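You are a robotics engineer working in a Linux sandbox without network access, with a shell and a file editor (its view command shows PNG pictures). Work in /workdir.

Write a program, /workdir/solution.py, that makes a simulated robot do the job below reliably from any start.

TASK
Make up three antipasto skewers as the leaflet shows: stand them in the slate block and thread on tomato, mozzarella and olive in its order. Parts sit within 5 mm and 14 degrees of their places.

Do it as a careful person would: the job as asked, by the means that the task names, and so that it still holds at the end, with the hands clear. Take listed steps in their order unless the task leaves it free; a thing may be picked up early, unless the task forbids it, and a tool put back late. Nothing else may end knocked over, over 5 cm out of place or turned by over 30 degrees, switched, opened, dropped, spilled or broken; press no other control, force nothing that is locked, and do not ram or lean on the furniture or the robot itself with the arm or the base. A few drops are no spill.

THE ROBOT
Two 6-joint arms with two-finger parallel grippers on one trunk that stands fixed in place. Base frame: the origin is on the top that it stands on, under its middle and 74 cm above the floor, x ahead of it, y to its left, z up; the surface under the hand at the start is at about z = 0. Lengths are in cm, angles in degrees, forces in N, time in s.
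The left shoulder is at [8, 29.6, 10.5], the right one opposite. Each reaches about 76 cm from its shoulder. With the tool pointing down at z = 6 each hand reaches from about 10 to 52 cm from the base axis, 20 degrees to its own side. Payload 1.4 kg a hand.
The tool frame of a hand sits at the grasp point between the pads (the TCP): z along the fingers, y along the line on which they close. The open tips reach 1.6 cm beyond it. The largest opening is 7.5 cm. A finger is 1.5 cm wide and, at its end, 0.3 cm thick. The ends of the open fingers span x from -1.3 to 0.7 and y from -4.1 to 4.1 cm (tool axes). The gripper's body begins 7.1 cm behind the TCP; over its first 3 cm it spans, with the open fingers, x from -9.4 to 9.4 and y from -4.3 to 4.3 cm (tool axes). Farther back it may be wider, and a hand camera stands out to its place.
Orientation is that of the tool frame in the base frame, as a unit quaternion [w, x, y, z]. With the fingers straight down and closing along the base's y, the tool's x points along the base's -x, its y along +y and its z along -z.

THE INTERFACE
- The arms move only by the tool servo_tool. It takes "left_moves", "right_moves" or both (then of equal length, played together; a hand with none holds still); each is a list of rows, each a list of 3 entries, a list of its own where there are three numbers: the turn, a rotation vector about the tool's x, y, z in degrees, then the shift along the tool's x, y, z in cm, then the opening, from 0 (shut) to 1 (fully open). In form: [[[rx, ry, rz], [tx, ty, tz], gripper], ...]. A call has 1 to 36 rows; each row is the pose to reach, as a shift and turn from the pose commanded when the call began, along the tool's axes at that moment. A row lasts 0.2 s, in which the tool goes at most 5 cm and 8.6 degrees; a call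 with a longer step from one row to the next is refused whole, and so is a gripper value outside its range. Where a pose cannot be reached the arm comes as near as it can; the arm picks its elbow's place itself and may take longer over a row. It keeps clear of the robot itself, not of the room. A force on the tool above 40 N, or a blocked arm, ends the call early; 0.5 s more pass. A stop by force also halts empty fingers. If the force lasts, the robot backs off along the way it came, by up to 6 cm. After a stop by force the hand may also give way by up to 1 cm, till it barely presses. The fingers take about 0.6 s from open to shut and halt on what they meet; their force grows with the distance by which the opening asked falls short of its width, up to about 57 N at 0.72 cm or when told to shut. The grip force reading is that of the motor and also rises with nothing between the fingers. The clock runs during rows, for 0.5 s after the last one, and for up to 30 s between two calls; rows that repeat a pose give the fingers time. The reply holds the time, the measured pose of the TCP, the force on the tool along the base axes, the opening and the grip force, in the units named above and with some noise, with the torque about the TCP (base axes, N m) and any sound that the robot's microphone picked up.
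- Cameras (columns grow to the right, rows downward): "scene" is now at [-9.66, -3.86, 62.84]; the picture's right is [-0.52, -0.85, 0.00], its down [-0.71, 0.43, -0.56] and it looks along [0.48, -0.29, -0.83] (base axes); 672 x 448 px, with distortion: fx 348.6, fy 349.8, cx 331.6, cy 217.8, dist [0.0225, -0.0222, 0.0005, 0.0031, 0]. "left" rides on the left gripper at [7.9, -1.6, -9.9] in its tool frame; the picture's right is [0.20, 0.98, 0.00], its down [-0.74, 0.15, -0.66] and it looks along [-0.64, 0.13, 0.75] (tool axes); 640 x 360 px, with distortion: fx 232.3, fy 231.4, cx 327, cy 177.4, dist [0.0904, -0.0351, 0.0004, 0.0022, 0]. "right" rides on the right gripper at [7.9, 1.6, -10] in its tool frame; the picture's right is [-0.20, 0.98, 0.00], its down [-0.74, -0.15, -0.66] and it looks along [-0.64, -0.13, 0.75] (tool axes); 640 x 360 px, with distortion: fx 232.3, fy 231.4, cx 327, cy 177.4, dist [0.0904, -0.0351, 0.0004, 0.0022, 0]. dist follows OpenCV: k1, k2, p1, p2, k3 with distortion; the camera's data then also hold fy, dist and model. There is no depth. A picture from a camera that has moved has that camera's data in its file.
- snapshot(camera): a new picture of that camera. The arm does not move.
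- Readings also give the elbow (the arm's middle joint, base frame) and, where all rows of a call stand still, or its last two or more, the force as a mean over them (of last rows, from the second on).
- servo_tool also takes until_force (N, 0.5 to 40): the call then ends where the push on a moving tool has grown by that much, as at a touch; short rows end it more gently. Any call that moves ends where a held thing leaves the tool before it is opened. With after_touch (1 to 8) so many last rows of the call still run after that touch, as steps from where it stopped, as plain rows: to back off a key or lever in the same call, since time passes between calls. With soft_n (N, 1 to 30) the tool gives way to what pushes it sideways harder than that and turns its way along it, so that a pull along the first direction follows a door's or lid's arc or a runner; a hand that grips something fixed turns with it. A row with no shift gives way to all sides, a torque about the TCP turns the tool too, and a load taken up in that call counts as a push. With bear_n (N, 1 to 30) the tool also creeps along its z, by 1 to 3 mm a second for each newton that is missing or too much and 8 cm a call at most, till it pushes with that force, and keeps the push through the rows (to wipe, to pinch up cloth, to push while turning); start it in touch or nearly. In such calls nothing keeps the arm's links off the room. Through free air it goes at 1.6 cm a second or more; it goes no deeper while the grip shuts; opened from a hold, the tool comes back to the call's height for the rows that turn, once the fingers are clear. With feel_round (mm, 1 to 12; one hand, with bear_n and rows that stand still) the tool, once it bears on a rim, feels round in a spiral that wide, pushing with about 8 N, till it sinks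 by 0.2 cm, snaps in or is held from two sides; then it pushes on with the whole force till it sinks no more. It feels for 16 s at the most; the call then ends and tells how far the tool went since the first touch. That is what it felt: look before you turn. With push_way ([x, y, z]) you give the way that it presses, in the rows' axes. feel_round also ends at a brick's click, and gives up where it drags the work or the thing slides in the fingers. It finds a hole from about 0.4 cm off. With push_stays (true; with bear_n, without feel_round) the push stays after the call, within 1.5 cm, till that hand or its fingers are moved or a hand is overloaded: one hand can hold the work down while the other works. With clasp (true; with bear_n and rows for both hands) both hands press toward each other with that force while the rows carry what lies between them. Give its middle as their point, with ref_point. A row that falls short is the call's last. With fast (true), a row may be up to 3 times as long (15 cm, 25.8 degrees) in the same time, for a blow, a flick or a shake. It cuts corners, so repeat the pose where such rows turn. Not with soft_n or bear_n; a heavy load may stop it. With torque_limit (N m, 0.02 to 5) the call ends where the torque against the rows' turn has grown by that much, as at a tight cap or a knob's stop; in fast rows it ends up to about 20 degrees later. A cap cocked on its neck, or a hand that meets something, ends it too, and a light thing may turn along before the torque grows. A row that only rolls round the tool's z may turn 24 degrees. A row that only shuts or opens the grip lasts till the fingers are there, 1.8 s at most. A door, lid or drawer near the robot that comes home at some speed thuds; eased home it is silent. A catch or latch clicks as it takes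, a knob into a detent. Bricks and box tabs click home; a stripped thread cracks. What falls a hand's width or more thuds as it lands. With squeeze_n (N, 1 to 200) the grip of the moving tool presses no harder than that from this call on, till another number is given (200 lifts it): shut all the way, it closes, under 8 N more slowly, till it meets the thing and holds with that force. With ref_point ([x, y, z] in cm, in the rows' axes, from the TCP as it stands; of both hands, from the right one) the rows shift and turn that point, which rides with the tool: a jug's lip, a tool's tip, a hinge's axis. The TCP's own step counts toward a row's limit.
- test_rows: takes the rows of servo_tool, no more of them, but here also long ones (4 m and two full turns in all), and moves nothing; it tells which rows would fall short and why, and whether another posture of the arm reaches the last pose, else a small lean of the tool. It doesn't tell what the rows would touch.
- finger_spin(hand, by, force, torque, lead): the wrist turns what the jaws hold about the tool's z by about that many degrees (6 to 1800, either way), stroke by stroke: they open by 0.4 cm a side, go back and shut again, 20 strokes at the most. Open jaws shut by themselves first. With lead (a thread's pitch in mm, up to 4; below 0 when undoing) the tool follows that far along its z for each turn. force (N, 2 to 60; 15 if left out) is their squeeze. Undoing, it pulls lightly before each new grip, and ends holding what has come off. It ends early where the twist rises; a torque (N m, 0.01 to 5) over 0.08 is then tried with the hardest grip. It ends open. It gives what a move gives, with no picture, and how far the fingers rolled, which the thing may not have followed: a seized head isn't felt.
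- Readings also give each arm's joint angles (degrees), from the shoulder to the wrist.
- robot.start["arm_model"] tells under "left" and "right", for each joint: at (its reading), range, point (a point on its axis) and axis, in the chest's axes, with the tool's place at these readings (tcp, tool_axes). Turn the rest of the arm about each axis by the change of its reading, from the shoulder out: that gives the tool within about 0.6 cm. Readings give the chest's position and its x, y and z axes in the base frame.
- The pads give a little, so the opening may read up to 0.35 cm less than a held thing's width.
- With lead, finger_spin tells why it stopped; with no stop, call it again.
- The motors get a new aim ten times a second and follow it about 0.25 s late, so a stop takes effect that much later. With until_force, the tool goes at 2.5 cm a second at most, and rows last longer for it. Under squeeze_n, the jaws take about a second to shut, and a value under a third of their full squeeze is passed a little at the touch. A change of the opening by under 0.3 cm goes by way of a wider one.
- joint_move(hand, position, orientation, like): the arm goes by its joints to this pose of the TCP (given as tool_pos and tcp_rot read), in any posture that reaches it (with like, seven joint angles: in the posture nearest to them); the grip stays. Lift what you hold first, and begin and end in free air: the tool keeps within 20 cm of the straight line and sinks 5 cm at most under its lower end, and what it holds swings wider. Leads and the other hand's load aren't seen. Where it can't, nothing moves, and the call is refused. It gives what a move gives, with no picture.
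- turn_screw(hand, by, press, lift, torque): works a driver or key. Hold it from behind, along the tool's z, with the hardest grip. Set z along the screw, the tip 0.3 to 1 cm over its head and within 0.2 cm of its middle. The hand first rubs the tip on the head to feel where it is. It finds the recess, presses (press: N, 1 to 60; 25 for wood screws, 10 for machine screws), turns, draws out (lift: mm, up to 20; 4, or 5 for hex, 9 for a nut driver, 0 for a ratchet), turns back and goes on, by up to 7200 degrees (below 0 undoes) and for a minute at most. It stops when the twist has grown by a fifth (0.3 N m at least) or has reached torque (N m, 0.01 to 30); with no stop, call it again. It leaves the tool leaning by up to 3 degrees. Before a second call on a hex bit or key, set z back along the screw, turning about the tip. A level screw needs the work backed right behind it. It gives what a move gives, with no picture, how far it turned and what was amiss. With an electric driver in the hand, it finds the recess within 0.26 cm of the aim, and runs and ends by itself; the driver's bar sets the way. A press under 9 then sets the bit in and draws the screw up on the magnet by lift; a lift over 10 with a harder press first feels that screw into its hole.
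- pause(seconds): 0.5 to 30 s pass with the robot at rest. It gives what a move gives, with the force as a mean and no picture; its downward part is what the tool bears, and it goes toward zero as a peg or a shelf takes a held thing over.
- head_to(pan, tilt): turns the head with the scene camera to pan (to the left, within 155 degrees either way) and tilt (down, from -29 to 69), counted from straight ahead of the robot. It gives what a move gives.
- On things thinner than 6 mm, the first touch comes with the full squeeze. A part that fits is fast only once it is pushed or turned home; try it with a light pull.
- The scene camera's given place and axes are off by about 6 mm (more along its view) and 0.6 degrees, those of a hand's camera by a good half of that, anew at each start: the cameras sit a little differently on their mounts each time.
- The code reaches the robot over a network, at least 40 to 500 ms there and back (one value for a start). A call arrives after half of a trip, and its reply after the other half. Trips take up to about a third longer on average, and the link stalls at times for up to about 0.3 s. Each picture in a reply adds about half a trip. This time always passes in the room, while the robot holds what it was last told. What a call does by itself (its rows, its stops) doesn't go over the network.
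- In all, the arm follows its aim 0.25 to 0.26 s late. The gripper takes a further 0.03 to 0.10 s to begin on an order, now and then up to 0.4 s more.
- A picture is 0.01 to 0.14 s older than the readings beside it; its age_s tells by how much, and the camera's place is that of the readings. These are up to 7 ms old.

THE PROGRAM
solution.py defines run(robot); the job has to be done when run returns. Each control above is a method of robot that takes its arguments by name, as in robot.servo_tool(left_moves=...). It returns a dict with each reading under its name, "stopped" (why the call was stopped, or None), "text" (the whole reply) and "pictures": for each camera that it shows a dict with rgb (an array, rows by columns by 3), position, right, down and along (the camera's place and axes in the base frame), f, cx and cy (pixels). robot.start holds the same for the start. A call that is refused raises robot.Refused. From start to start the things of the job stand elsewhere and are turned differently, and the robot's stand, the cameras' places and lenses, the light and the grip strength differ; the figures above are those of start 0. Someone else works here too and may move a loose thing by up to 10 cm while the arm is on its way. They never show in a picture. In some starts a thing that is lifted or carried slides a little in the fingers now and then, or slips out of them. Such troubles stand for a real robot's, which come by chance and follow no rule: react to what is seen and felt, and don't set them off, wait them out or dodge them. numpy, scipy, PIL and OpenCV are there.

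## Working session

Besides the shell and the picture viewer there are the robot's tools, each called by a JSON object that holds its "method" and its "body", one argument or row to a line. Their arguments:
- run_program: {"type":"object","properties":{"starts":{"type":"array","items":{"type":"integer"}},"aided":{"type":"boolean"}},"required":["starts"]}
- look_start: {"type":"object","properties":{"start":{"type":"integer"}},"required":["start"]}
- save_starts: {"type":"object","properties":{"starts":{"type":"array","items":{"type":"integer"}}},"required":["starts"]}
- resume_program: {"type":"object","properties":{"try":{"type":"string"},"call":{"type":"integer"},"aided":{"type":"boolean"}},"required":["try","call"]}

Start 0 reads:
t: 0.0
left_tool_pos: [38.83, 22.08, 13.09]
left_tcp_rot: [-0.006, 0.001, 1.0, -0.004]
left_wrist_force: [0.0, 0.6, 0.2]
left_ft_torque: [0.0, 0.0, 0.04]
left_gripper_width: 7.5
left_grip_force: 0.0
left_joint angles: [11.8, 25.1, 0.0, 72.6, 82.8, 89.4, 11.7]
left_elbow: [18.69, 27.47, 34.58]
right_tool_pos: [39.83, -29.45, 12.03]
right_tcp_rot: [-0.011, 0.006, 1.0, 0.004]
right_wrist_force: [-0.2, -0.2, -0.3]
right_ft_torque: [0.04, -0.04, 0.01]
right_gripper_width: 7.5
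right_grip_force: 0.0
right_joint angles: [0.5, 26.1, 0.0, 73.7, 81.5, 89.5, 1.2]
right_elbow: [19.73, -29.8, 34.33]
chest position: [-0.03, 0.01, 10.49]
chest axes: [[1.0, 0.0, 0.0], [0.0, 1.0, 0.0], [0.0, 0.0, 1.0]]
head pan, tilt: [-31.4, 56.1]
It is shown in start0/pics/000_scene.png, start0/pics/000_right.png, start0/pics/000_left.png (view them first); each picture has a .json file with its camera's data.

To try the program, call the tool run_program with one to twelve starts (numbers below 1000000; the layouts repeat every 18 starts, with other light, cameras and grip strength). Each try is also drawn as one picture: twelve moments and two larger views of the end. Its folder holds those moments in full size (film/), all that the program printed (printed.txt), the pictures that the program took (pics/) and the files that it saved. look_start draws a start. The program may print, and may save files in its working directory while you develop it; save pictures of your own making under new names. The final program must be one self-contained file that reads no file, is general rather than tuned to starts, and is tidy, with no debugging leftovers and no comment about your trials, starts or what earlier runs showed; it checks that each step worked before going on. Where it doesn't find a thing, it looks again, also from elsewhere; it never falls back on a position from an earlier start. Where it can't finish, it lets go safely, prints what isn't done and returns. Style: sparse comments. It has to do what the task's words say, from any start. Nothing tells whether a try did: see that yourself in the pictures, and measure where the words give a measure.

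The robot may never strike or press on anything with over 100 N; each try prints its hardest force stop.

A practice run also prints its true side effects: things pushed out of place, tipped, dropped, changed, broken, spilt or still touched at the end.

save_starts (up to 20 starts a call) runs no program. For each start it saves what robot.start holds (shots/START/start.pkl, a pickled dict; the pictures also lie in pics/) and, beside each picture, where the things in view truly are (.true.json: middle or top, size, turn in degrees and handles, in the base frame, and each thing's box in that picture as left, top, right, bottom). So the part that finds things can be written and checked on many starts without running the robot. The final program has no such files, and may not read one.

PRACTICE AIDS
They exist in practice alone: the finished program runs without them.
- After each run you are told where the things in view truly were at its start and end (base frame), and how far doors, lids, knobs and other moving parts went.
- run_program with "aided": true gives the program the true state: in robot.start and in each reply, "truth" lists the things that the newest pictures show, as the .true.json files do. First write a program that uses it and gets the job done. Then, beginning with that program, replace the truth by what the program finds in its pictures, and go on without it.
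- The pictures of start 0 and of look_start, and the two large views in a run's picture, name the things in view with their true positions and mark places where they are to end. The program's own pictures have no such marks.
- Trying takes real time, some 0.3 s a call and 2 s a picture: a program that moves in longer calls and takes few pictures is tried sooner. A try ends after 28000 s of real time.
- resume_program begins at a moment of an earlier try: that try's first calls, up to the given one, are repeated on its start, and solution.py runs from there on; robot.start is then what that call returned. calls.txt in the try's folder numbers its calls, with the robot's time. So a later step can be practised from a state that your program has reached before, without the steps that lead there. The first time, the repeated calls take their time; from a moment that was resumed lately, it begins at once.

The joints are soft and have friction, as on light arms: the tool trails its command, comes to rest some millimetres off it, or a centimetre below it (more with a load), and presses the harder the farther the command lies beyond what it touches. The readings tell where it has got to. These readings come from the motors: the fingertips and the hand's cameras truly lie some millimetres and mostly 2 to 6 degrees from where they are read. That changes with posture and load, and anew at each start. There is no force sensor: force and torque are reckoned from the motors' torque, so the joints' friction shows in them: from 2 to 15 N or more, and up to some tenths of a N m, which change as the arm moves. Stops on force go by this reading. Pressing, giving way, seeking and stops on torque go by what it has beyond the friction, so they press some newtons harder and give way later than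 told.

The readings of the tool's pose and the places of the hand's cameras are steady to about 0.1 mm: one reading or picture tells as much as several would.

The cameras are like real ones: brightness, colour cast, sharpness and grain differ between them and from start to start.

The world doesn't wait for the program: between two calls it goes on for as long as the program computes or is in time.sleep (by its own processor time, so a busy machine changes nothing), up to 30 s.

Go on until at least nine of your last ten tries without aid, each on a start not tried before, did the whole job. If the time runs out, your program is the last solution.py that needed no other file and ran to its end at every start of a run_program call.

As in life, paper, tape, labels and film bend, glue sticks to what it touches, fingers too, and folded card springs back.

```bash
cd /workdir; ls -laR . | head -50; cat start0/pics/*.json; nproc; free -g; python3 -c "import cv2, scipy, numpy; print(cv2.__version__, scipy.__version__, numpy.__version__)"; pip list 2>/dev/null
```

```text
.:
total 16
drwxr-xr-x  4 agent agent 4096 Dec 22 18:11 .
drwxr-xr-x 22 root  root  4096 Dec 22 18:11 ..
drwxr-xr-x  2 agent agent 4096 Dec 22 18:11 pics
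drwxr-xr-x  3 agent agent 4096 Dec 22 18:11 start0

./pics:
total 8
drwxr-xr-x 2 agent agent 4096 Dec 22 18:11 .
drwxr-xr-x 4 agent agent 4096 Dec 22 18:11 ..

./start0:
total 12
drwxr-xr-x 3 agent agent 4096 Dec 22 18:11 .
drwxr-xr-x 4 agent agent 4096 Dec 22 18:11 ..
drwxr-xr-x 2 agent agent 4096 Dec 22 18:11 pics

./start0/pics:
total 928
drwxr-xr-x 2 agent agent   4096 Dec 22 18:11 .
drwxr-xr-x 3 agent agent   4096 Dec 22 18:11 ..
-rw-r--r-- 1 agent agent    274 Jan  1  1970 000_left.json
-rw-r--r-- 1 agent agent 252318 Jan  1  1970 000_left.png
-rw-r--r-- 1 agent agent    275 Jan  1  1970 000_right.json
-rw-r--r-- 1 agent agent 270955 Jan  1  1970 000_right.png
-rw-r--r-- 1 agent agent    274 Jan  1  1970 000_scene.json
-rw-r--r-- 1 agent agent 397488 Jan  1  1970 000_scene.png
{"position": [30.93, 20.53, 23.22], "right": [-0.2015, 0.9795, -0.0063], "down": [0.7454, 0.1574, 0.6477], "along": [0.6354, 0.1258, -0.7618], "f": 232.3, "cx": 327.0, "cy": 177.4, "fy": 231.4, "dist": [0.0904, -0.0351, 0.0004, 0.0022, 0], "model": "radial", "age_s": 0.047}{"position": [32.12, -27.76, 22.21], "right": [0.2142, 0.9768, 0.0043], "down": [0.7505, -0.1673, 0.6393], "along": [0.6252, -0.1337, -0.7689], "f": 232.3, "cx": 327.0, "cy": 177.4, "fy": 231.4, "dist": [0.0904, -0.0351, 0.0004, 0.0022, 0], "model": "radial", "age_s": 0.048}{"position": [-9.66, -3.86, 62.84], "right": [-0.5206, -0.8538, 0.0], "down": [-0.7084, 0.4319, -0.5582], "along": [0.4766, -0.2906, -0.8297], "f": 348.6, "cx": 331.6, "cy": 217.8, "fy": 349.8, "dist": [0.0225, -0.0222, 0.0005, 0.0031, 0], "model": "radial", "age_s": 0.037}2
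               total        used        free      shared  buff/cache   available
Mem:               3           0           3           0           0           3
Swap:              0           0           0
4.12.0 1.16.1 2.3.5
```

View /workdir/start0/pics/000_scene.png

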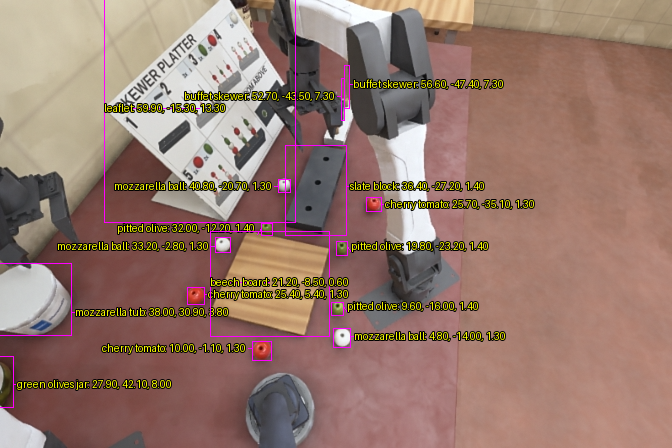

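View /workdir/start0/pics/000_right.png

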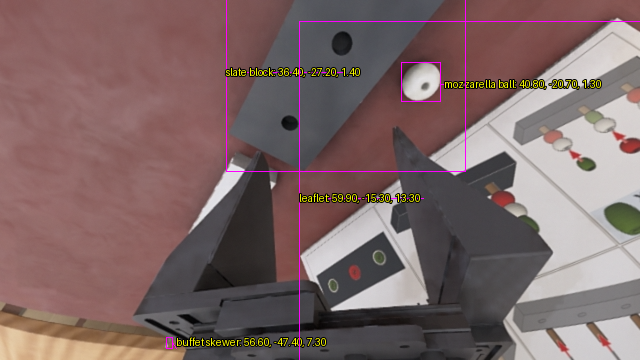

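View /workdir/start0/pics/000_left.png

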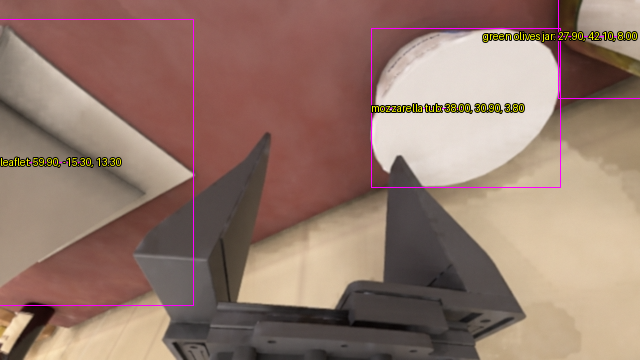

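{"method": "save_starts", "body": {
  "starts": [0,1,2,3,4,5,6,7,8,9,10,11,12,13,14,15,16,17]
}}

```text
shots/0: start.pkl, pics/000_scene.true.json, pics/000_right.true.json, pics/000_left.true.json
shots/1: start.pkl, pics/000_scene.true.json, pics/000_right.true.json, pics/000_left.true.json
shots/2: start.pkl, pics/000_scene.true.json, pics/000_right.true.json, pics/000_left.true.json
shots/3: start.pkl, pics/000_scene.true.json, pics/000_right.true.json, pics/000_left.true.json
shots/4: start.pkl, pics/000_scene.true.json, pics/000_right.true.json, pics/000_left.true.json
shots/5: start.pkl, pics/000_scene.true.json, pics/000_right.true.json, pics/000_left.true.json
shots/6: start.pkl, pics/000_scene.true.json, pics/000_right.true.json, pics/000_left.true.json
shots/7: start.pkl, pics/000_scene.true.json, pics/000_right.true.json, pics/000_left.true.json
shots/8: start.pkl, pics/000_scene.true.json, pics/000_right.true.json, pics/000_left.true.json
shots/9: start.pkl, pics/000_scene.true.json, pics/000_right.true.json, pics/000_left.true.json
shots/10: start.pkl, pics/000_scene.true.json, pics/000_right.true.json, pics/000_left.true.json
shots/11: start.pkl, pics/000_scene.true.json, pics/000_right.true.json, pics/000_left.true.json
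shots/12: start.pkl, pics/000_scene.true.json, pics/000_right.true.json, pics/000_left.true.json
shots/13: start.pkl, pics/000_scene.true.json, pics/000_right.true.json, pics/000_left.true.json
shots/14: start.pkl, pics/000_scene.true.json, pics/000_right.true.json, pics/000_left.true.json
shots/15: start.pkl, pics/000_scene.true.json, pics/000_right.true.json, pics/000_left.true.json
shots/16: start.pkl, pics/000_scene.true.json, pics/000_right.true.json, pics/000_left.true.json
shots/17: start.pkl, pics/000_scene.true.json, pics/000_right.true.json, pics/000_left.true.json
```

{"method": "look_start", "body": {
  "start": 1
}}

```text
t: 0.0
left_tool_pos: [39.91, 29.42, 11.86]
left_tcp_rot: [-0.002, -0.001, 1.0, -0.006]
left_wrist_force: [0.0, -0.8, 0.6]
left_ft_torque: [-0.04, 0.02, 0.01]
left_gripper_width: 7.5
left_grip_force: 0.2
left_joint angles: [0.5, 25.2, 0.0, 75.3, 79.8, 89.3, 0.6]
left_elbow: [19.21, 29.92, 34.35]
right_tool_pos: [39.75, -29.44, 12.13]
right_tcp_rot: [-0.012, 0.001, 1.0, 0.006]
right_wrist_force: [-0.1, -0.2, 0.3]
right_ft_torque: [-0.01, -0.03, 0.0]
right_gripper_width: 7.51
right_grip_force: 0.1
right_joint angles: [0.5, 26.1, 0.0, 73.6, 81.8, 89.3, 0.7]
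right_elbow: [19.43, -29.76, 34.22]
chest position: [0.0, -0.0, 10.5]
chest axes: [[1.0, 0.0, 0.0], [0.0, 1.0, 0.0], [0.0, 0.0, 1.0]]
head pan, tilt: [-29.3, 63.2]
pictures: runs/002_start1/pics/000_scene.png, runs/002_start1/pics/000_right.png, runs/002_start1/pics/000_left.png
```

```bash
cd /workdir; ls -R shots/0; cat shots/0/pics/000_scene.true.json; echo; cat shots/0/pics/000_right.true.json; python3 -c "
import pickle
d=pickle.load(open('shots/0/start.pkl','rb'))
for k,v in d.items():
    if k=='pictures':
        for c,p in v.items(): print(c,{a:(b if a!='rgb' else b.shape) for a,b in p.items()})
    else: print(k,repr(v))
"
```

```text
shots/0:
pics
start.pkl

shots/0/pics:
000_left.json
000_left.png
000_left.true.json
000_right.json
000_right.png
000_right.true.json
000_scene.json
000_scene.png
000_scene.true.json
{"time_s": 0.0, "things": [{"name": "cherry tomato", "centre": [10.0, -1.1, 1.3], "size": [3.1, 3.1, 2.6], "yaw": -43.0, "tilt": 0, "foot_top_z": [0.0, 2.6], "box": [252, 341, 271, 360]}, {"name": "mozzarella ball", "centre": [40.8, -20.7, 1.3], "size": [3.0, 3.0, 2.5], "yaw": 137.0, "tilt": 0, "foot_top_z": [0.0, 2.5], "box": [278, 179, 290, 192]}, {"name": "pitted olive", "centre": [32.0, -12.2, 1.4], "size": [2.3, 2.3, 2.7], "yaw": 120.0, "tilt": 0, "foot_top_z": [0.0, 2.7], "box": [261, 223, 272, 235]}, {"name": "buffet skewer", "centre": [52.7, -43.5, 7.3], "size": [1.4, 1.4, 13.4], "yaw": -45.0, "tilt": 0, "foot_top_z": [0.6, 14.0], "box": [341, 78, 344, 120]}, {"name": "pitted olive", "centre": [19.8, -23.2, 1.4], "size": [2.3, 2.3, 2.7], "yaw": 9.0, "tilt": 0, "foot_top_z": [0.0, 2.7], "box": [336, 241, 347, 255]}, {"name": "mozzarella ball", "centre": [4.8, -14.0, 1.3], "size": [3.0, 3.0, 2.5], "yaw": -89.0, "tilt": 0, "foot_top_z": [0.0, 2.5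], "box": [333, 328, 350, 347]}, {"name": "cherry tomato", "centre": [25.7, -35.1, 1.3], "size": [3.1, 3.1, 2.6], "yaw": 53.0, "tilt": 0, "foot_top_z": [0.0, 2.6], "box": [366, 197, 381, 211]}, {"name": "buffet skewer", "centre": [56.6, -47.4, 7.3], "size": [1.4, 1.4, 13.4], "yaw": -45.0, "tilt": 0, "foot_top_z": [0.6, 14.0], "box": [344, 65, 349, 108]}, {"name": "cherry tomato", "centre": [25.4, 5.4, 1.3], "size": [3.1, 3.1, 2.6], "yaw": 105.0, "tilt": 0, "foot_top_z": [0.0, 2.6], "box": [187, 287, 204, 304]}, {"name": "mozzarella ball", "centre": [33.2, -2.8, 1.3], "size": [3.0, 3.0, 2.5], "yaw": -59.0, "tilt": 0, "foot_top_z": [0.0, 2.5], "box": [215, 237, 230, 252]}, {"name": "pitted olive", "centre": [9.6, -16.0, 1.4], "size": [2.3, 2.3, 2.7], "yaw": -54.0, "tilt": 0, "foot_top_z": [0.0, 2.7], "box": [331, 302, 343, 315]}, {"name": "slate block", "centre": [36.4, -27.2, 1.4], "size": [23.0, 8.0, 2.7], "yaw": -45.0, "tilt": 0, "foot_top_z": [0.0, 2.7], "box": [285, 145, 346, 235]}, {"name": "mozzarella tub", "centre": [38.0, 30.9, 3.8], "size": [12.0, 12.0, 7.6], "yaw": -54.0, "tilt": 0, "foot_top_z": [0.0, 7.6], "box": [-18, 263, 71, 335]}, {"name": "green olives jar", "centre": [27.9, 42.1, 8.0], "size": [10.2, 10.2, 16.0], "yaw": -38.0, "tilt": 0, "foot_top_z": [0.0, 16.0], "box": [-17, 356, 13, 407]}, {"name": "leaflet", "centre": [59.9, -15.3, 13.3], "size": [42.0, 19.3, 26.5], "yaw": -49.0, "tilt": 0, "foot_top_z": [0.0, 26.5], "box": [104, -5, 295, 222]}, {"name": "beech board", "centre": [21.2, -8.5, 0.6], "size": [18.0, 18.0, 1.2], "yaw": -45.0, "tilt": 0, "foot_top_z": [0.0, 1.2], "box": [210, 231, 329, 336]}]}
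{"time_s": 0.0, "things": [{"name": "cherry tomato", "centre": [10.0, -1.1, 1.3], "size": [3.1, 3.1, 2.6], "yaw": -43.0, "tilt": 0, "foot_top_z": [0.0, 2.6]}, {"name": "mozzarella ball", "centre": [40.8, -20.7, 1.3], "size": [3.0, 3.0, 2.5], "yaw": 137.0, "tilt": 0, "foot_top_z": [0.0, 2.5], "box": [401, 62, 440, 101]}, {"name": "pitted olive", "centre": [32.0, -12.2, 1.4], "size": [2.3, 2.3, 2.7], "yaw": 120.0, "tilt": 0, "foot_top_z": [0.0, 2.7]}, {"name": "buffet skewer", "centre": [52.7, -43.5, 7.3], "size": [1.4, 1.4, 13.4], "yaw": -45.0, "tilt": 0, "foot_top_z": [0.6, 14.0]}, {"name": "pitted olive", "centre": [19.8, -23.2, 1.4], "size": [2.3, 2.3, 2.7], "yaw": 9.0, "tilt": 0, "foot_top_z": [0.0, 2.7]}, {"name": "mozzarella ball", "centre": [4.8, -14.0, 1.3], "size": [3.0, 3.0, 2.5], "yaw": -89.0, "tilt": 0, "foot_top_z": [0.0, 2.5]}, {"name": "cherry tomato", "centre": [25.7, -35.1, 1.3], "size": [3.1, 3.1, 2.6], "yaw": 53.0, "tilt": 0, "foot_top_z": [0.0, 2.6]}, {"name": "buffet skewer", "centre": [56.6, -47.4, 7.3], "size": [1.4, 1.4, 13.4], "yaw": -45.0, "tilt": 0, "foot_top_z": [0.6, 14.0], "box": [166, 337, 172, 348]}, {"name": "cherry tomato", "centre": [25.4, 5.4, 1.3], "size": [3.1, 3.1, 2.6], "yaw": 105.0, "tilt": 0, "foot_top_z": [0.0, 2.6]}, {"name": "mozzarella ball", "centre": [33.2, -2.8, 1.3], "size": [3.0, 3.0, 2.5], "yaw": -59.0, "tilt": 0, "foot_top_z": [0.0, 2.5]}, {"name": "pitted olive", "centre": [9.6, -16.0, 1.4], "size": [2.3, 2.3, 2.7], "yaw": -54.0, "tilt": 0, "foot_top_z": [0.0, 2.7]}, {"name": "slate block", "centre": [36.4, -27.2, 1.4], "size": [23.0, 8.0, 2.7], "yaw": -45.0, "tilt": 0, "foot_top_z": [0.0, 2.7], "box": [226, -25, 465, 171]}, {"name": "mozzarella tub", "centre": [38.0, 30.9, 3.8], "size": [12.0, 12.0, 7.6], "yaw": -54.0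, "tilt": 0, "foot_top_z": [0.0, 7.6]}, {"name": "green olives jar", "centre": [27.9, 42.1, 8.0], "size": [10.2, 10.2, 16.0], "yaw": -38.0, "tilt": 0, "foot_top_z": [0.0, 16.0]}, {"name": "leaflet", "centre": [59.9, -15.3, 13.3], "size": [42.0, 19.3, 26.5], "yaw": -49.0, "tilt": 0, "foot_top_z": [0.0, 26.5], "box": [299, 21, 673, 378]}, {"name": "beech board", "centre": [21.2, -8.5, 0.6], "size": [18.0, 18.0, 1.2], "yaw": -45.0, "tilt": 0, "foot_top_z": [0.0, 1.2]}]}stopped None
text 't: 0.0\nleft_tool_pos: [38.83, 22.08, 13.09]\nleft_tcp_rot: [-0.006, 0.001, 1.0, -0.004]\nleft_wrist_force: [0.0, 0.6, 0.2]\nleft_ft_torque: [0.0, 0.0, 0.04]\nleft_gripper_width: 7.5\nleft_grip_force: 0.0\nleft_joint angles: [11.8, 25.1, 0.0, 72.6, 82.8, 89.4, 11.7]\nleft_elbow: [18.69, 27.47, 34.58]\nright_tool_pos: [39.83, -29.45, 12.03]\nright_tcp_rot: [-0.011, 0.006, 1.0, 0.004]\nright_wrist_force: [-0.2, -0.2, -0.3]\nright_ft_torque: [0.04, -0.04, 0.01]\nright_gripper_width: 7.5\nright_grip_force: 0.0\nright_joint angles: [0.5, 26.1, 0.0, 73.7, 81.5, 89.5, 1.2]\nright_elbow: [19.73, -29.8, 34.33]\nchest position: [-0.03, 0.01, 10.49]\nchest axes: [[1.0, 0.0, 0.0], [0.0, 1.0, 0.0], [0.0, 0.0, 1.0]]\nhead pan, tilt: [-31.4, 56.1]'
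t 0.0
left_tool_pos [38.83, 22.08, 13.09]
left_tcp_rot [-0.006, 0.001, 1.0, -0.004]
left_wrist_force [0.0, 0.6, 0.2]
left_ft_torque [0.0, 0.0, 0.04]
left_gripper_width 7.5
left_grip_force 0.0
left_joint angles [11.8, 25.1, 0.0, 72.6, 82.8, 89.4, 11.7]
left_elbow [18.69, 27.47, 34.58]
right_tool_pos [39.83, -29.45, 12.03]
right_tcp_rot [-0.011, 0.006, 1.0, 0.004]
right_wrist_force [-0.2, -0.2, -0.3]
right_ft_torque [0.04, -0.04, 0.01]
right_gripper_width 7.5
right_grip_force 0.0
right_joint angles [0.5, 26.1, 0.0, 73.7, 81.5, 89.5, 1.2]
right_elbow [19.73, -29.8, 34.33]
chest position [-0.03, 0.01, 10.49]
chest axes [[1.0, 0.0, 0.0], [0.0, 1.0, 0.0], [0.0, 0.0, 1.0]]
head pan, tilt [-31.4, 56.1]
scene {'position': array([-9.66, -3.86, 62.84]), 'right': array([-0.5206, -0.8538,  0.    ]), 'down': array([-0.7084,  0.4319, -0.5582]), 'along': array([ 0.4766, -0.2906, -0.8297]), 'f': 348.6, 'cx': 331.6, 'cy': 217.8, 'fy': 349.8, 'dist': array([ 0.0225, -0.0222,  0.0005,  0.0031,  0.    ]), 'model': 'radial', 'age_s': 0.037, 'rgb': (448, 672, 3)}
right {'position': array([ 32.12, -27.76,  22.21]), 'right': array([0.2142, 0.9768, 0.0043]), 'down': array([ 0.7505, -0.1673,  0.6393]), 'along': array([ 0.6252, -0.1337, -0.7689]), 'f': 232.3, 'cx': 327.0, 'cy': 177.4, 'fy': 231.4, 'dist': array([ 0.0904, -0.0351,  0.0004,  0.0022,  0.    ]), 'model': 'radial', 'age_s': 0.048, 'rgb': (360, 640, 3)}
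left {'position': array([30.93, 20.53, 23.22]), 'right': array([-0.2015,  0.9795, -0.0063]), 'down': array([0.7454, 0.1574, 0.6477]), 'along': array([ 0.6354,  0.1258, -0.7618]), 'f': 232.3, 'cx': 327.0, 'cy': 177.4, 'fy': 231.4, 'dist': array([ 0.0904, -0.0351,  0.0004,  0.0022,  0.    ]), 'model': 'radial', 'age_s': 0.047, 'rgb': (360, 640, 3)}
arm_model {'left': {'at': [11.77, 25.13, 0.0, 72.59, 82.83, 89.39, 11.68], 'range': [[-148.0, 173.0], [-88.0, 118.0], [0.0, 0.0], [2.0, 175.0], [-88.0, 88.0], [2.0, 178.0], [-118.0, 118.0]], 'point': [[6.0, 30.0, -4.09], [7.96, 29.59, 0.0], [7.96, 29.59, 0.0], [18.93, 27.3, 23.9], [43.49, 22.19, 26.56], [47.29, 21.4, 19.12], [43.38, 22.17, 15.63]], 'axis': [[0.0, 0.0, -1.0], [0.204, 0.979, 0.0], [0.0, 0.0, 0.0], [0.204, 0.979, 0.0], [0.204, 0.979, 0.0], [0.9789, -0.204, -0.0097], [0.0117, 0.0084, 0.9999]], 'slides': [False, False, False, False, False, False, False], 'tcp': [38.83, 22.07, 2.58], 'tool_axes': [[-0.9999, 0.0015, 0.0116], [0.0014, 1.0, -0.0084], [-0.0117, -0.0084, -0.9999]]}, 'right': {'at': [0.5, 26.07, 0.0, 73.74, 81.49, 89.46, 1.16], 'range': [[-148.0, 173.0], [-88.0, 118.0], [0.0, 0.0], [2.0, 175.0], [-88.0, 88.0], [2.0, 178.0], [-118.0, 118.0]], 'point': [[6.0, -30.0, -4.09], [8.0, -29.98, 0.0], [8.0, -29.98, 0.0], [19.6, -29.88, 23.72], [44.76, -29.66, 25.46], [48.55, -29.63, 17.97], [44.52, -29.63, 14.53]], 'axis': [[0.0, 0.0, 1.0], [-0.0087, 1.0, 0.0], [0.0, 0.0, 0.0], [-0.0087, 1.0, 0.0], [-0.0087, 1.0, 0.0], [-0.9997, -0.0087, 0.0226], [-0.0227, 0.0091, -0.9997]], 'slides': [False, False, False, False, False, False, False], 'tcp': [39.82, -29.46, 1.53], 'tool_axes': [[-0.9997, 0.0115, 0.0228], [0.0117, 0.9999, 0.0089], [-0.0227, 0.0091, -0.9997]]}}
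```

View /workdir/runs/002_start1/pics/000_scene.png

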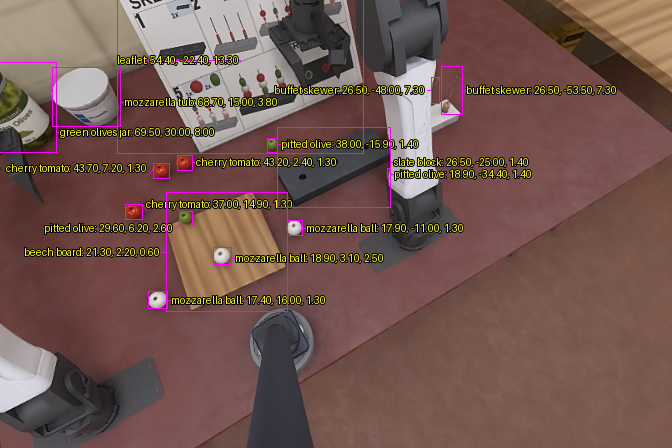

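```bash
cd /workdir; mkdir -p tmp; cat > tmp/tile.py <<'E'
import pickle,cv2,numpy as np,json
ims=[]
for s in range(18):
    d=pickle.load(open(f'shots/{s}/start.pkl','rb'))
    im=d['pictures']['scene']['rgb'][:,:,::-1].copy()
    cv2.putText(im,str(s),(10,30),0,1,(0,255,255),2)
    ims.append(im)
    T={}
    for c in ('scene','left','right'):
        for t in json.load(open(f'shots/{s}/pics/000_{c}.true.json'))['things']:
            T[(t['name'],tuple(t['centre']))]=t
    print('==',s,d['head pan, tilt'],d['left_tool_pos'],d['right_tool_pos'],d['pictures']['scene']['position'],d['pictures']['scene']['f'],d['pictures']['right']['f'])
    out={}
    for k,t in sorted(T.items()):
        out.setdefault(t['name'],[]).append(t)
    for n,l in out.items():
        print('  ',n,l[0]['size'],' '.join(str(t['centre'])+('y%d'%t['yaw'] if n in('slate block','leaflet','beech board','buffet skewer') else '')+('T%s'%t['tilt'] if t['tilt'] else '') for t in l))
for k in range(3):
    cv2.imwrite(f'tmp/tile{k}.png',np.vstack([np.hstack(ims[6*k+2*r:6*k+2*r+2]) for r in range(3)]))
E
python3 tmp/tile.py
```

```text
== 0 [-31.4, 56.1] [38.83, 22.08, 13.09] [39.83, -29.45, 12.03] [-9.66 -3.86 62.84] 348.6 232.3
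   beech board [18.0, 18.0, 1.2] [21.2, -8.5, 0.6]y-45
   buffet skewer [1.4, 1.4, 13.4] [52.7, -43.5, 7.3]y-45 [56.6, -47.4, 7.3]y-45
   cherry tomato [3.1, 3.1, 2.6] [10.0, -1.1, 1.3] [25.4, 5.4, 1.3] [25.7, -35.1, 1.3]
   green olives jar [10.2, 10.2, 16.0] [27.9, 42.1, 8.0]
   leaflet [42.0, 19.3, 26.5] [59.9, -15.3, 13.3]y-49
   mozzarella ball [3.0, 3.0, 2.5] [4.8, -14.0, 1.3] [33.2, -2.8, 1.3] [40.8, -20.7, 1.3]
   mozzarella tub [12.0, 12.0, 7.6] [38.0, 30.9, 3.8]
   pitted olive [2.3, 2.3, 2.7] [9.6, -16.0, 1.4] [19.8, -23.2, 1.4] [32.0, -12.2, 1.4]
   slate block [23.0, 8.0, 2.7] [36.4, -27.2, 1.4]y-45
== 1 [-29.3, 63.2] [39.91, 29.42, 11.86] [39.75, -29.44, 12.13] [-10.29  -3.21  61.96] 351.8 232.3
   beech board [18.0, 18.0, 1.2] [21.3, 2.2, 0.6]y-94
   buffet skewer [1.4, 1.4, 13.4] [26.5, -53.5, 7.3]y-90 [26.5, -48.0, 7.3]y-90
   cherry tomato [3.1, 3.1, 2.6] [37.0, 14.9, 1.3] [43.2, 2.4, 1.3] [43.7, 7.2, 1.3]
   green olives jar [10.2, 10.2, 16.0] [69.5, 30.0, 8.0]
   leaflet [42.0, 19.3, 26.5] [54.4, -22.4, 13.3]y-90
   mozzarella ball [3.0, 3.0, 2.5] [17.4, 16.0, 1.3]T180 [17.9, -11.0, 1.3] [18.9, 3.1, 2.5]
   mozzarella tub [12.0, 12.0, 7.6] [68.7, 15.0, 3.8]
   pitted olive [2.3, 2.3, 2.7] [18.9, -34.4, 1.4] [29.6, 6.2, 2.6] [38.0, -15.9, 1.4]
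   slate block [23.0, 8.0, 2.7] [26.5, -25.0, 1.4]y-90
== 2 [-13.4, 57.0] [30.86, 29.5, 11.72] [39.81, -29.57, 12.07] [-8.88 -1.69 62.72] 355.6 232.3
   beech board [18.0, 18.0, 1.2] [21.2, -8.5, 0.6]y-45
   buffet skewer [1.4, 1.4, 13.4] [52.7, -43.5, 7.3]y-45 [56.6, -47.4, 7.3]y-45
   cherry tomato [3.1, 3.1, 2.6] [29.1, 3.3, 1.3] [32.2, -1.6, 1.3] [42.3, -13.9, 1.3]
   green olives jar [10.2, 10.2, 16.0] [27.9, 42.1, 8.0]
   leaflet [42.0, 19.3, 26.5] [65.1, -7.5, 13.3]y-56
   mozzarella ball [3.0, 3.0, 2.5] [10.2, -16.7, 1.3] [13.2, 3.5, 1.3] [18.4, -23.1, 1.3]
   mozzarella tub [12.0, 12.0, 7.6] [38.0, 30.9, 3.8]
   pitted olive [2.3, 2.3, 2.7] [4.7, -12.4, 1.4] [19.1, -11.9, 2.6] [35.9, -10.7, 1.1]T94
   slate block [23.0, 8.0, 2.7] [36.4, -27.2, 1.4]y-45
== 3 [-12.8, 57.8] [38.88, 22.01, 12.52] [39.81, -29.51, 12.1] [-8.95 -1.6  62.62] 353.3 232.3
   beech board [18.0, 18.0, 1.2] [21.5, -7.9, 0.6]y-49
   buffet skewer [1.4, 1.4, 13.4] [52.7, -43.5, 7.3]y-45 [56.6, -47.4, 7.3]y-45
   cherry tomato [3.1, 3.1, 2.6] [10.3, 0.0, 1.3] [14.6, -19.2, 1.3] [28.5, -3.1, 2.5]
   green olives jar [10.2, 10.2, 16.0] [27.9, 42.1, 8.0]
   leaflet [42.0, 19.3, 26.5] [52.3, -1.2, 13.3]y-39
   mozzarella ball [3.0, 3.0, 2.5] [25.7, -27.4, 1.3] [41.1, -18.5, 1.3] [46.7, -21.8, 1.3]
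   mozzarella tub [12.0, 12.0, 7.6] [38.0, 30.9, 3.8]
   pitted olive [2.3, 2.3, 2.7] [17.2, -11.4, 2.6] [20.7, -15.2, 2.6] [36.1, -12.8, 1.4]
   slate block [23.0, 8.0, 2.7] [36.4, -27.2, 1.4]y-45
== 4 [-20.3, 54.7] [39.87, 29.45, 12.15] [39.57, -29.48, 12.48] [-8.89 -2.62 63.01] 316.6 232.3
   beech board [18.0, 18.0, 1.2] [23.2, -0.8, 0.6]y-78
   buffet skewer [1.4, 1.4, 13.4] [26.5, -53.5, 7.3]y-90
   cherry tomato [3.1, 3.1, 2.6] [23.6, 13.7, 1.3]T180 [34.6, -18.0, 1.3] [42.7, 10.8, 1.3]
   green olives jar [10.2, 10.2, 16.0] [69.5, 30.0, 8.0]
   leaflet [42.0, 19.3, 26.5] [60.5, -21.3, 13.3]y-78
   mozzarella ball [3.0, 3.0, 2.5] [11.5, -0.1, 1.3] [17.3, 4.2, 2.5] [42.1, -20.9, 1.3]
   mozzarella tub [12.0, 12.0, 7.6] [68.7, 15.0, 3.8]
   pitted olive [2.3, 2.3, 2.7] [13.4, -30.7, 1.4] [14.4, -8.0, 1.4] [19.6, -35.0, 1.4]
   slate block [23.0, 8.0, 2.7] [26.5, -25.0, 1.4]y-90
== 5 [23.5, 46.5] [15.93, 53.98, 12.44] [30.78, -29.52, 12.57] [-8.29  3.36 64.16] 289.7 232.3
   balsamic bottle [6.6, 6.6, 23.5] [25.4, -42.4, 11.8]
   beech board [18.0, 18.0, 1.2] [50.8, 48.0, 0.6]y-137
   buffet skewer [1.4, 1.4, 13.4] [16.3, 7.1, 7.3]y-135 [20.2, 11.0, 7.3]y-135 [24.0, 14.8, 7.3]y-135
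   cherry tomato [3.1, 3.1, 2.6] [50.4, 30.1, 1.3] [63.8, 42.2, 1.3]T180 [72.5, 40.7, 1.3]
   leaflet [42.0, 19.3, 26.5] [55.3, -1.6, 13.3]y-136
   mozzarella ball [3.0, 3.0, 2.5] [29.3, 38.6, 1.3] [44.8, 49.5, 2.5] [49.6, 41.4, 2.5]
   pitted olive [2.3, 2.3, 2.7] [35.3, 15.6, 1.4] [38.5, 12.0, 1.4] [62.2, 30.1, 1.4]
   slate block [23.0, 8.0, 2.7] [36.4, 27.2, 1.4]y-135
== 6 [44.3, 50.7] [19.06, 63.01, 11.32] [38.97, -21.98, 12.15] [-10.27   5.58  63.55] 291.6 232.3
   balsamic bottle [6.6, 6.6, 23.5] [25.4, -42.4, 11.8]
   beech board [18.0, 18.0, 1.2] [54.4, 47.2, 0.6]y-126
   buffet skewer [1.4, 1.4, 13.4] [16.3, 7.1, 7.3]y-135 [20.2, 11.0, 7.3]y-135 [24.0, 14.8, 7.3]y-135
   cherry tomato [3.1, 3.1, 2.6] [36.2, 46.1, 1.3] [52.1, 41.6, 2.5] [52.2, 29.4, 1.3]
   leaflet [42.0, 19.3, 26.5] [60.6, 5.9, 13.3]y-130
   mozzarella ball [3.0, 3.0, 2.5] [40.3, 15.6, 1.3] [41.6, 21.7, 1.3] [65.7, 38.3, 1.3]T180
   pitted olive [2.3, 2.3, 2.7] [33.3, 9.1, 1.4] [40.1, 42.9, 1.4] [45.6, 18.7, 1.4]
   slate block [23.0, 8.0, 2.7] [36.4, 27.2, 1.4]y-135
== 7 [-18.9, 51.3] [39.67, 29.48, 11.55] [18.88, -63.04, 11.79] [-8.49 -2.57 63.47] 293.1 232.3
   beech board [18.0, 18.0, 1.2] [42.4, -48.1, 0.6]y135
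   buffet skewer [1.4, 1.4, 13.4] [7.1, -9.2, 7.3]y135 [11.0, -13.1, 7.3]y135 [14.8, -17.0, 7.3]y135
   cherry tomato [3.1, 3.1, 2.6] [39.5, -26.5, 1.3] [42.9, -32.8, 1.3] [52.3, -57.9, 1.3]
   leaflet [42.0, 19.3, 26.5] [-0.2, -51.1, 13.3]y138
   mozzarella ball [3.0, 3.0, 2.5] [20.6, -47.4, 1.3] [32.0, -58.6, 1.3] [51.4, -44.6, 2.5]
   mozzarella tub [12.0, 12.0, 7.6] [25.7, -87.5, 3.8]
   pitted olive [2.3, 2.3, 2.7] [31.0, -16.1, 1.4] [31.7, -21.2, 1.4] [31.9, -51.9, 1.4]
   slate block [23.0, 8.0, 2.7] [27.2, -29.3, 1.4]y135
== 8 [-35.3, 50.6] [30.88, 29.46, 12.24] [39.45, -29.54, 12.72] [-9.45 -4.63 63.58] 310.8 232.3
   beech board [18.0, 18.0, 1.2] [22.4, -8.5, 0.6]y-50
   buffet skewer [1.4, 1.4, 13.4] [52.7, -43.5, 7.3]y-45 [56.6, -47.4, 7.3]y-45
   cherry tomato [3.1, 3.1, 2.6] [16.5, -14.7, 2.5] [28.0, 4.8, 1.3] [42.4, -16.3, 1.3]
   green olives jar [10.2, 10.2, 16.0] [27.9, 42.1, 8.0]
   leaflet [42.0, 19.3, 26.5] [69.2, -13.0, 13.3]y-26
   mozzarella ball [3.0, 3.0, 2.5] [14.5, -7.2, 2.5] [16.5, 4.7, 1.3] [38.3, -3.9, 1.3]
   mozzarella tub [12.0, 12.0, 7.6] [38.0, 30.9, 3.8]
   pitted olive [2.3, 2.3, 2.7] [17.7, -25.6, 1.4] [24.0, -28.4, 1.4] [38.9, -10.7, 1.4]
   slate block [23.0, 8.0, 2.7] [36.4, -27.2, 1.4]y-45
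== 9 [-9.4, 53.3] [38.86, 22.03, 13.29] [39.44, -29.52, 12.83] [-8.37 -1.27 63.21] 353.4 232.3
   beech board [18.0, 18.0, 1.2] [21.3, -9.6, 0.6]y-46
   buffet skewer [1.4, 1.4, 13.4] [56.6, -47.4, 7.3]y-45
   cherry tomato [3.1, 3.1, 2.6] [13.6, -2.5, 1.3] [31.8, -5.3, 1.3] [38.7, -13.9, 1.3]
   green olives jar [10.2, 10.2, 16.0] [27.9, 42.1, 8.0]
   leaflet [42.0, 19.3, 26.5] [54.6, -5.8, 13.3]y-45
   mozzarella ball [3.0, 3.0, 2.5] [11.0, -17.5, 1.3] [34.2, -35.5, 1.3] [48.1, -22.1, 1.3]
   mozzarella tub [12.0, 12.0, 7.6] [38.0, 30.9, 3.8]
   pitted olive [2.3, 2.3, 2.7] [26.0, -32.2, 1.4] [28.5, 1.5, 1.4] [37.5, -39.0, 1.4]
   slate block [23.0, 8.0, 2.7] [36.4, -27.2, 1.4]y-45
== 10 [-24.8, 54.5] [30.9, 29.48, 11.75] [39.9, -29.48, 12.08] [-9.1  -3.19 63.04] 359.1 232.3
   beech board [18.0, 18.0, 1.2] [21.1, -10.3, 0.6]y-49
   buffet skewer [1.4, 1.4, 13.4] [52.7, -43.5, 7.3]y-45 [56.6, -47.4, 7.3]y-45
   cherry tomato [3.1, 3.1, 2.6] [20.7, -20.5, 2.5] [37.0, -5.2, 1.3] [38.0, -14.3, 1.3]
   green olives jar [10.2, 10.2, 16.0] [27.9, 42.1, 8.0]
   leaflet [42.0, 19.3, 26.5] [55.4, 2.2, 13.3]y-36
   mozzarella ball [3.0, 3.0, 2.5] [4.6, -12.9, 1.3] [10.7, 0.1, 1.3] [29.5, -10.1, 2.5]
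   mozzarella tub [12.0, 12.0, 7.6] [38.0, 30.9, 3.8]
   pitted olive [2.3, 2.3, 2.7] [12.8, -20.7, 1.4] [27.4, -33.3, 1.4] [31.3, -0.9, 1.4]
   slate block [23.0, 8.0, 2.7] [36.4, -27.2, 1.4]y-45
== 11 [-3.8, 58.1] [30.62, 29.52, 12.31] [39.8, -29.5, 12.04] [-8.82 -0.48 62.59] 339.6 232.3
   beech board [18.0, 18.0, 1.2] [18.9, -4.4, 0.6]y-53
   buffet skewer [1.4, 1.4, 13.4] [45.3, -36.1, 7.3]y-45 [53.0, -43.8, 7.3]y-45
   cherry tomato [3.1, 3.1, 2.6] [19.2, -25.5, 1.3] [27.7, 7.2, 1.3] [32.3, -11.2, 1.3]T180
   green olives jar [10.2, 10.2, 16.0] [24.4, 45.6, 8.0]
   leaflet [42.0, 19.3, 26.5] [58.2, -7.3, 13.3]y-41
   mozzarella ball [3.0, 3.0, 2.5] [8.1, 4.7, 1.3] [12.9, -19.2, 1.3] [37.8, -15.3, 1.3]
   mozzarella tub [12.0, 12.0, 7.6] [34.4, 34.4, 3.8]
   pitted olive [2.3, 2.3, 2.7] [24.4, 0.9, 2.6] [25.8, -32.9, 1.4] [39.0, -8.2, 1.4]
   slate block [23.0, 8.0, 2.7] [32.9, -23.7, 1.4]y-45
== 12 [-29.3, 55.4] [38.8, 22.02, 12.53] [40.05, -29.53, 12.05] [-9.47 -3.67 62.92] 338.5 232.3
   beech board [18.0, 18.0, 1.2] [21.2, -8.5, 0.6]y-45
   buffet skewer [1.4, 1.4, 13.4] [48.8, -39.6, 7.3]y-45 [52.7, -43.5, 7.3]y-45 [56.6, -47.4, 7.3]y-45
   cherry tomato [3.1, 3.1, 2.6] [9.6, -11.8, 1.4]T8 [18.8, -26.6, 1.3] [41.1, -7.0, 1.3]
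   green olives jar [10.2, 10.2, 16.0] [27.9, 42.1, 8.0]
   mozzarella ball [3.0, 3.0, 2.5] [10.3, -0.8, 1.3] [26.7, -30.5, 1.3] [31.7, 1.4, 1.3]
   mozzarella tub [12.0, 12.0, 7.6] [38.0, 30.9, 3.8]
   pitted olive [2.3, 2.3, 2.7] [16.4, 2.3, 1.4] [34.7, -4.3, 1.4] [49.6, -35.2, 1.4]
   slate block [23.0, 8.0, 2.7] [36.4, -27.2, 1.4]y-45
== 13 [-37.1, 55.2] [38.62, 22.08, 15.07] [39.77, -29.54, 12.34] [-10.    -4.53  62.95] 333.1 232.3
   beech board [18.0, 18.0, 1.2] [21.2, -8.5, 0.6]y-45
   buffet skewer [1.4, 1.4, 13.4] [48.8, -39.6, 7.3]y-45 [52.7, -43.5, 7.3]y-45
   cherry tomato [3.1, 3.1, 2.6] [24.3, -25.9, 1.3] [32.5, 0.8, 1.3]T180 [34.8, -12.0, 1.3]
   green olives jar [10.2, 10.2, 16.0] [27.9, 42.1, 8.0]
   leaflet [42.0, 19.3, 26.5] [56.5, 1.8, 13.3]y-62
   mozzarella ball [3.0, 3.0, 2.5] [7.2, -2.0, 1.3]T180 [14.3, 2.1, 1.3] [32.7, -33.2, 1.3]
   mozzarella tub [12.0, 12.0, 7.6] [38.0, 30.9, 3.8]
   pitted olive [2.3, 2.3, 2.7] [8.3, -10.9, 1.4] [37.7, -42.2, 1.4] [38.5, -16.1, 1.4]
   slate block [23.0, 8.0, 2.7] [36.4, -27.2, 1.4]y-45
== 14 [-17.7, 50.2] [38.32, 22.12, 14.34] [40.09, -29.41, 12.0] [-8.33 -2.46 63.64] 362.4 232.3
   beech board [18.0, 18.0, 1.2] [21.2, -8.5, 0.6]y-45
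   buffet skewer [1.4, 1.4, 13.4] [52.7, -43.5, 7.3]y-45 [56.6, -47.4, 7.3]y-45
   cherry tomato [3.1, 3.1, 2.6] [18.2, -3.9, 2.5] [34.3, -5.9, 1.3] [43.1, -15.3, 1.3]
   green olives jar [10.2, 10.2, 16.0] [27.9, 42.1, 8.0]
   leaflet [42.0, 19.3, 26.5] [55.2, -0.4, 13.3]y-33
   mozzarella ball [3.0, 3.0, 2.5] [24.8, -17.5, 2.5] [25.1, -8.8, 2.5] [35.6, -37.5, 1.3]
   mozzarella tub [12.0, 12.0, 7.6] [38.0, 30.9, 3.8]
   pitted olive [2.3, 2.3, 2.7] [11.6, -14.1, 1.4] [13.9, -22.6, 1.4] [46.3, -25.1, 1.4]
   slate block [23.0, 8.0, 2.7] [36.4, -27.2, 1.4]y-45
== 15 [-15.3, 58.4] [30.68, 29.5, 12.3] [17.51, -53.33, 12.02] [-9.1  -1.88 62.54] 282.7 232.3
   beech board [18.0, 18.0, 1.2] [22.3, -9.3, 0.6]y-46
   buffet skewer [1.4, 1.4, 13.4] [48.8, -39.6, 7.3]y-45 [52.7, -43.5, 7.3]y-45 [56.6, -47.4, 7.3]y-45
   cherry tomato [3.1, 3.1, 2.6] [23.7, -27.9, 1.3] [24.0, 4.2, 1.3] [34.7, -2.1, 1.3]
   green olives jar [10.2, 10.2, 16.0] [27.9, 42.1, 8.0]
   mozzarella ball [3.0, 3.0, 2.5] [19.7, -1.6, 2.5] [30.4, -8.4, 2.5] [49.6, -24.0, 1.3]
   mozzarella tub [12.0, 12.0, 7.6] [38.0, 30.9, 3.8]
   pitted olive [2.3, 2.3, 2.7] [10.3, 0.8, 1.4] [15.1, -20.0, 1.4] [52.5, -32.2, 1.4]
   slate block [23.0, 8.0, 2.7] [36.4, -27.2, 1.4]y-45
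== 16 [-18.6, 56.4] [39.73, 29.46, 12.82] [39.47, -29.47, 12.79] [-9.   -2.36 62.79] 334.2 232.3
   beech board [18.0, 18.0, 1.2] [29.0, -1.0, 0.6]y-90
   buffet skewer [1.4, 1.4, 13.4] [26.5, -53.5, 7.3]y-90
   cherry tomato [3.1, 3.1, 2.6] [15.6, -3.7, 1.3] [26.9, 11.5, 1.3] [33.6, 7.9, 2.5]
   green olives jar [10.2, 10.2, 16.0] [69.5, 30.0, 8.0]
   leaflet [42.0, 19.3, 26.5] [55.3, -31.0, 13.3]y-92
   mozzarella ball [3.0, 3.0, 2.5] [35.5, -12.9, 1.3] [37.0, -19.8, 1.3] [42.4, 7.5, 1.3]
   mozzarella tub [12.0, 12.0, 7.6] [68.7, 15.0, 3.8]
   pitted olive [2.3, 2.3, 2.7] [32.9, 0.3, 2.6] [35.3, -39.5, 1.4] [40.8, 12.5, 1.4]
   slate block [23.0, 8.0, 2.7] [26.5, -25.0, 1.4]y-90
== 17 [33.0, 56.8] [19.02, 63.03, 11.34] [38.95, -21.92, 12.26] [-9.84  4.01 62.75] 289.1 232.3
   balsamic bottle [6.6, 6.6, 23.5] [25.4, -42.4, 11.8]
   beech board [18.0, 18.0, 1.2] [55.2, 42.4, 0.6]y-135
   buffet skewer [1.4, 1.4, 13.4] [16.3, 7.1, 7.3]y-135 [20.2, 11.0, 7.3]y-135 [24.0, 14.8, 7.3]y-135
   cherry tomato [3.1, 3.1, 2.6] [38.7, 48.5, 1.3] [45.7, 18.0, 1.3] [51.6, 45.3, 2.5]
   leaflet [42.0, 19.3, 26.5] [50.6, -2.2, 13.3]y-147
   mozzarella ball [3.0, 3.0, 2.5] [29.4, 34.9, 1.3] [38.1, 44.3, 1.4]T84 [66.1, 49.0, 1.3]
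   pitted olive [2.3, 2.3, 2.7] [36.1, 16.8, 1.4] [48.0, 41.4, 2.6] [70.0, 43.0, 1.4]
   slate block [23.0, 8.0, 2.7] [36.4, 27.2, 1.4]y-135
```

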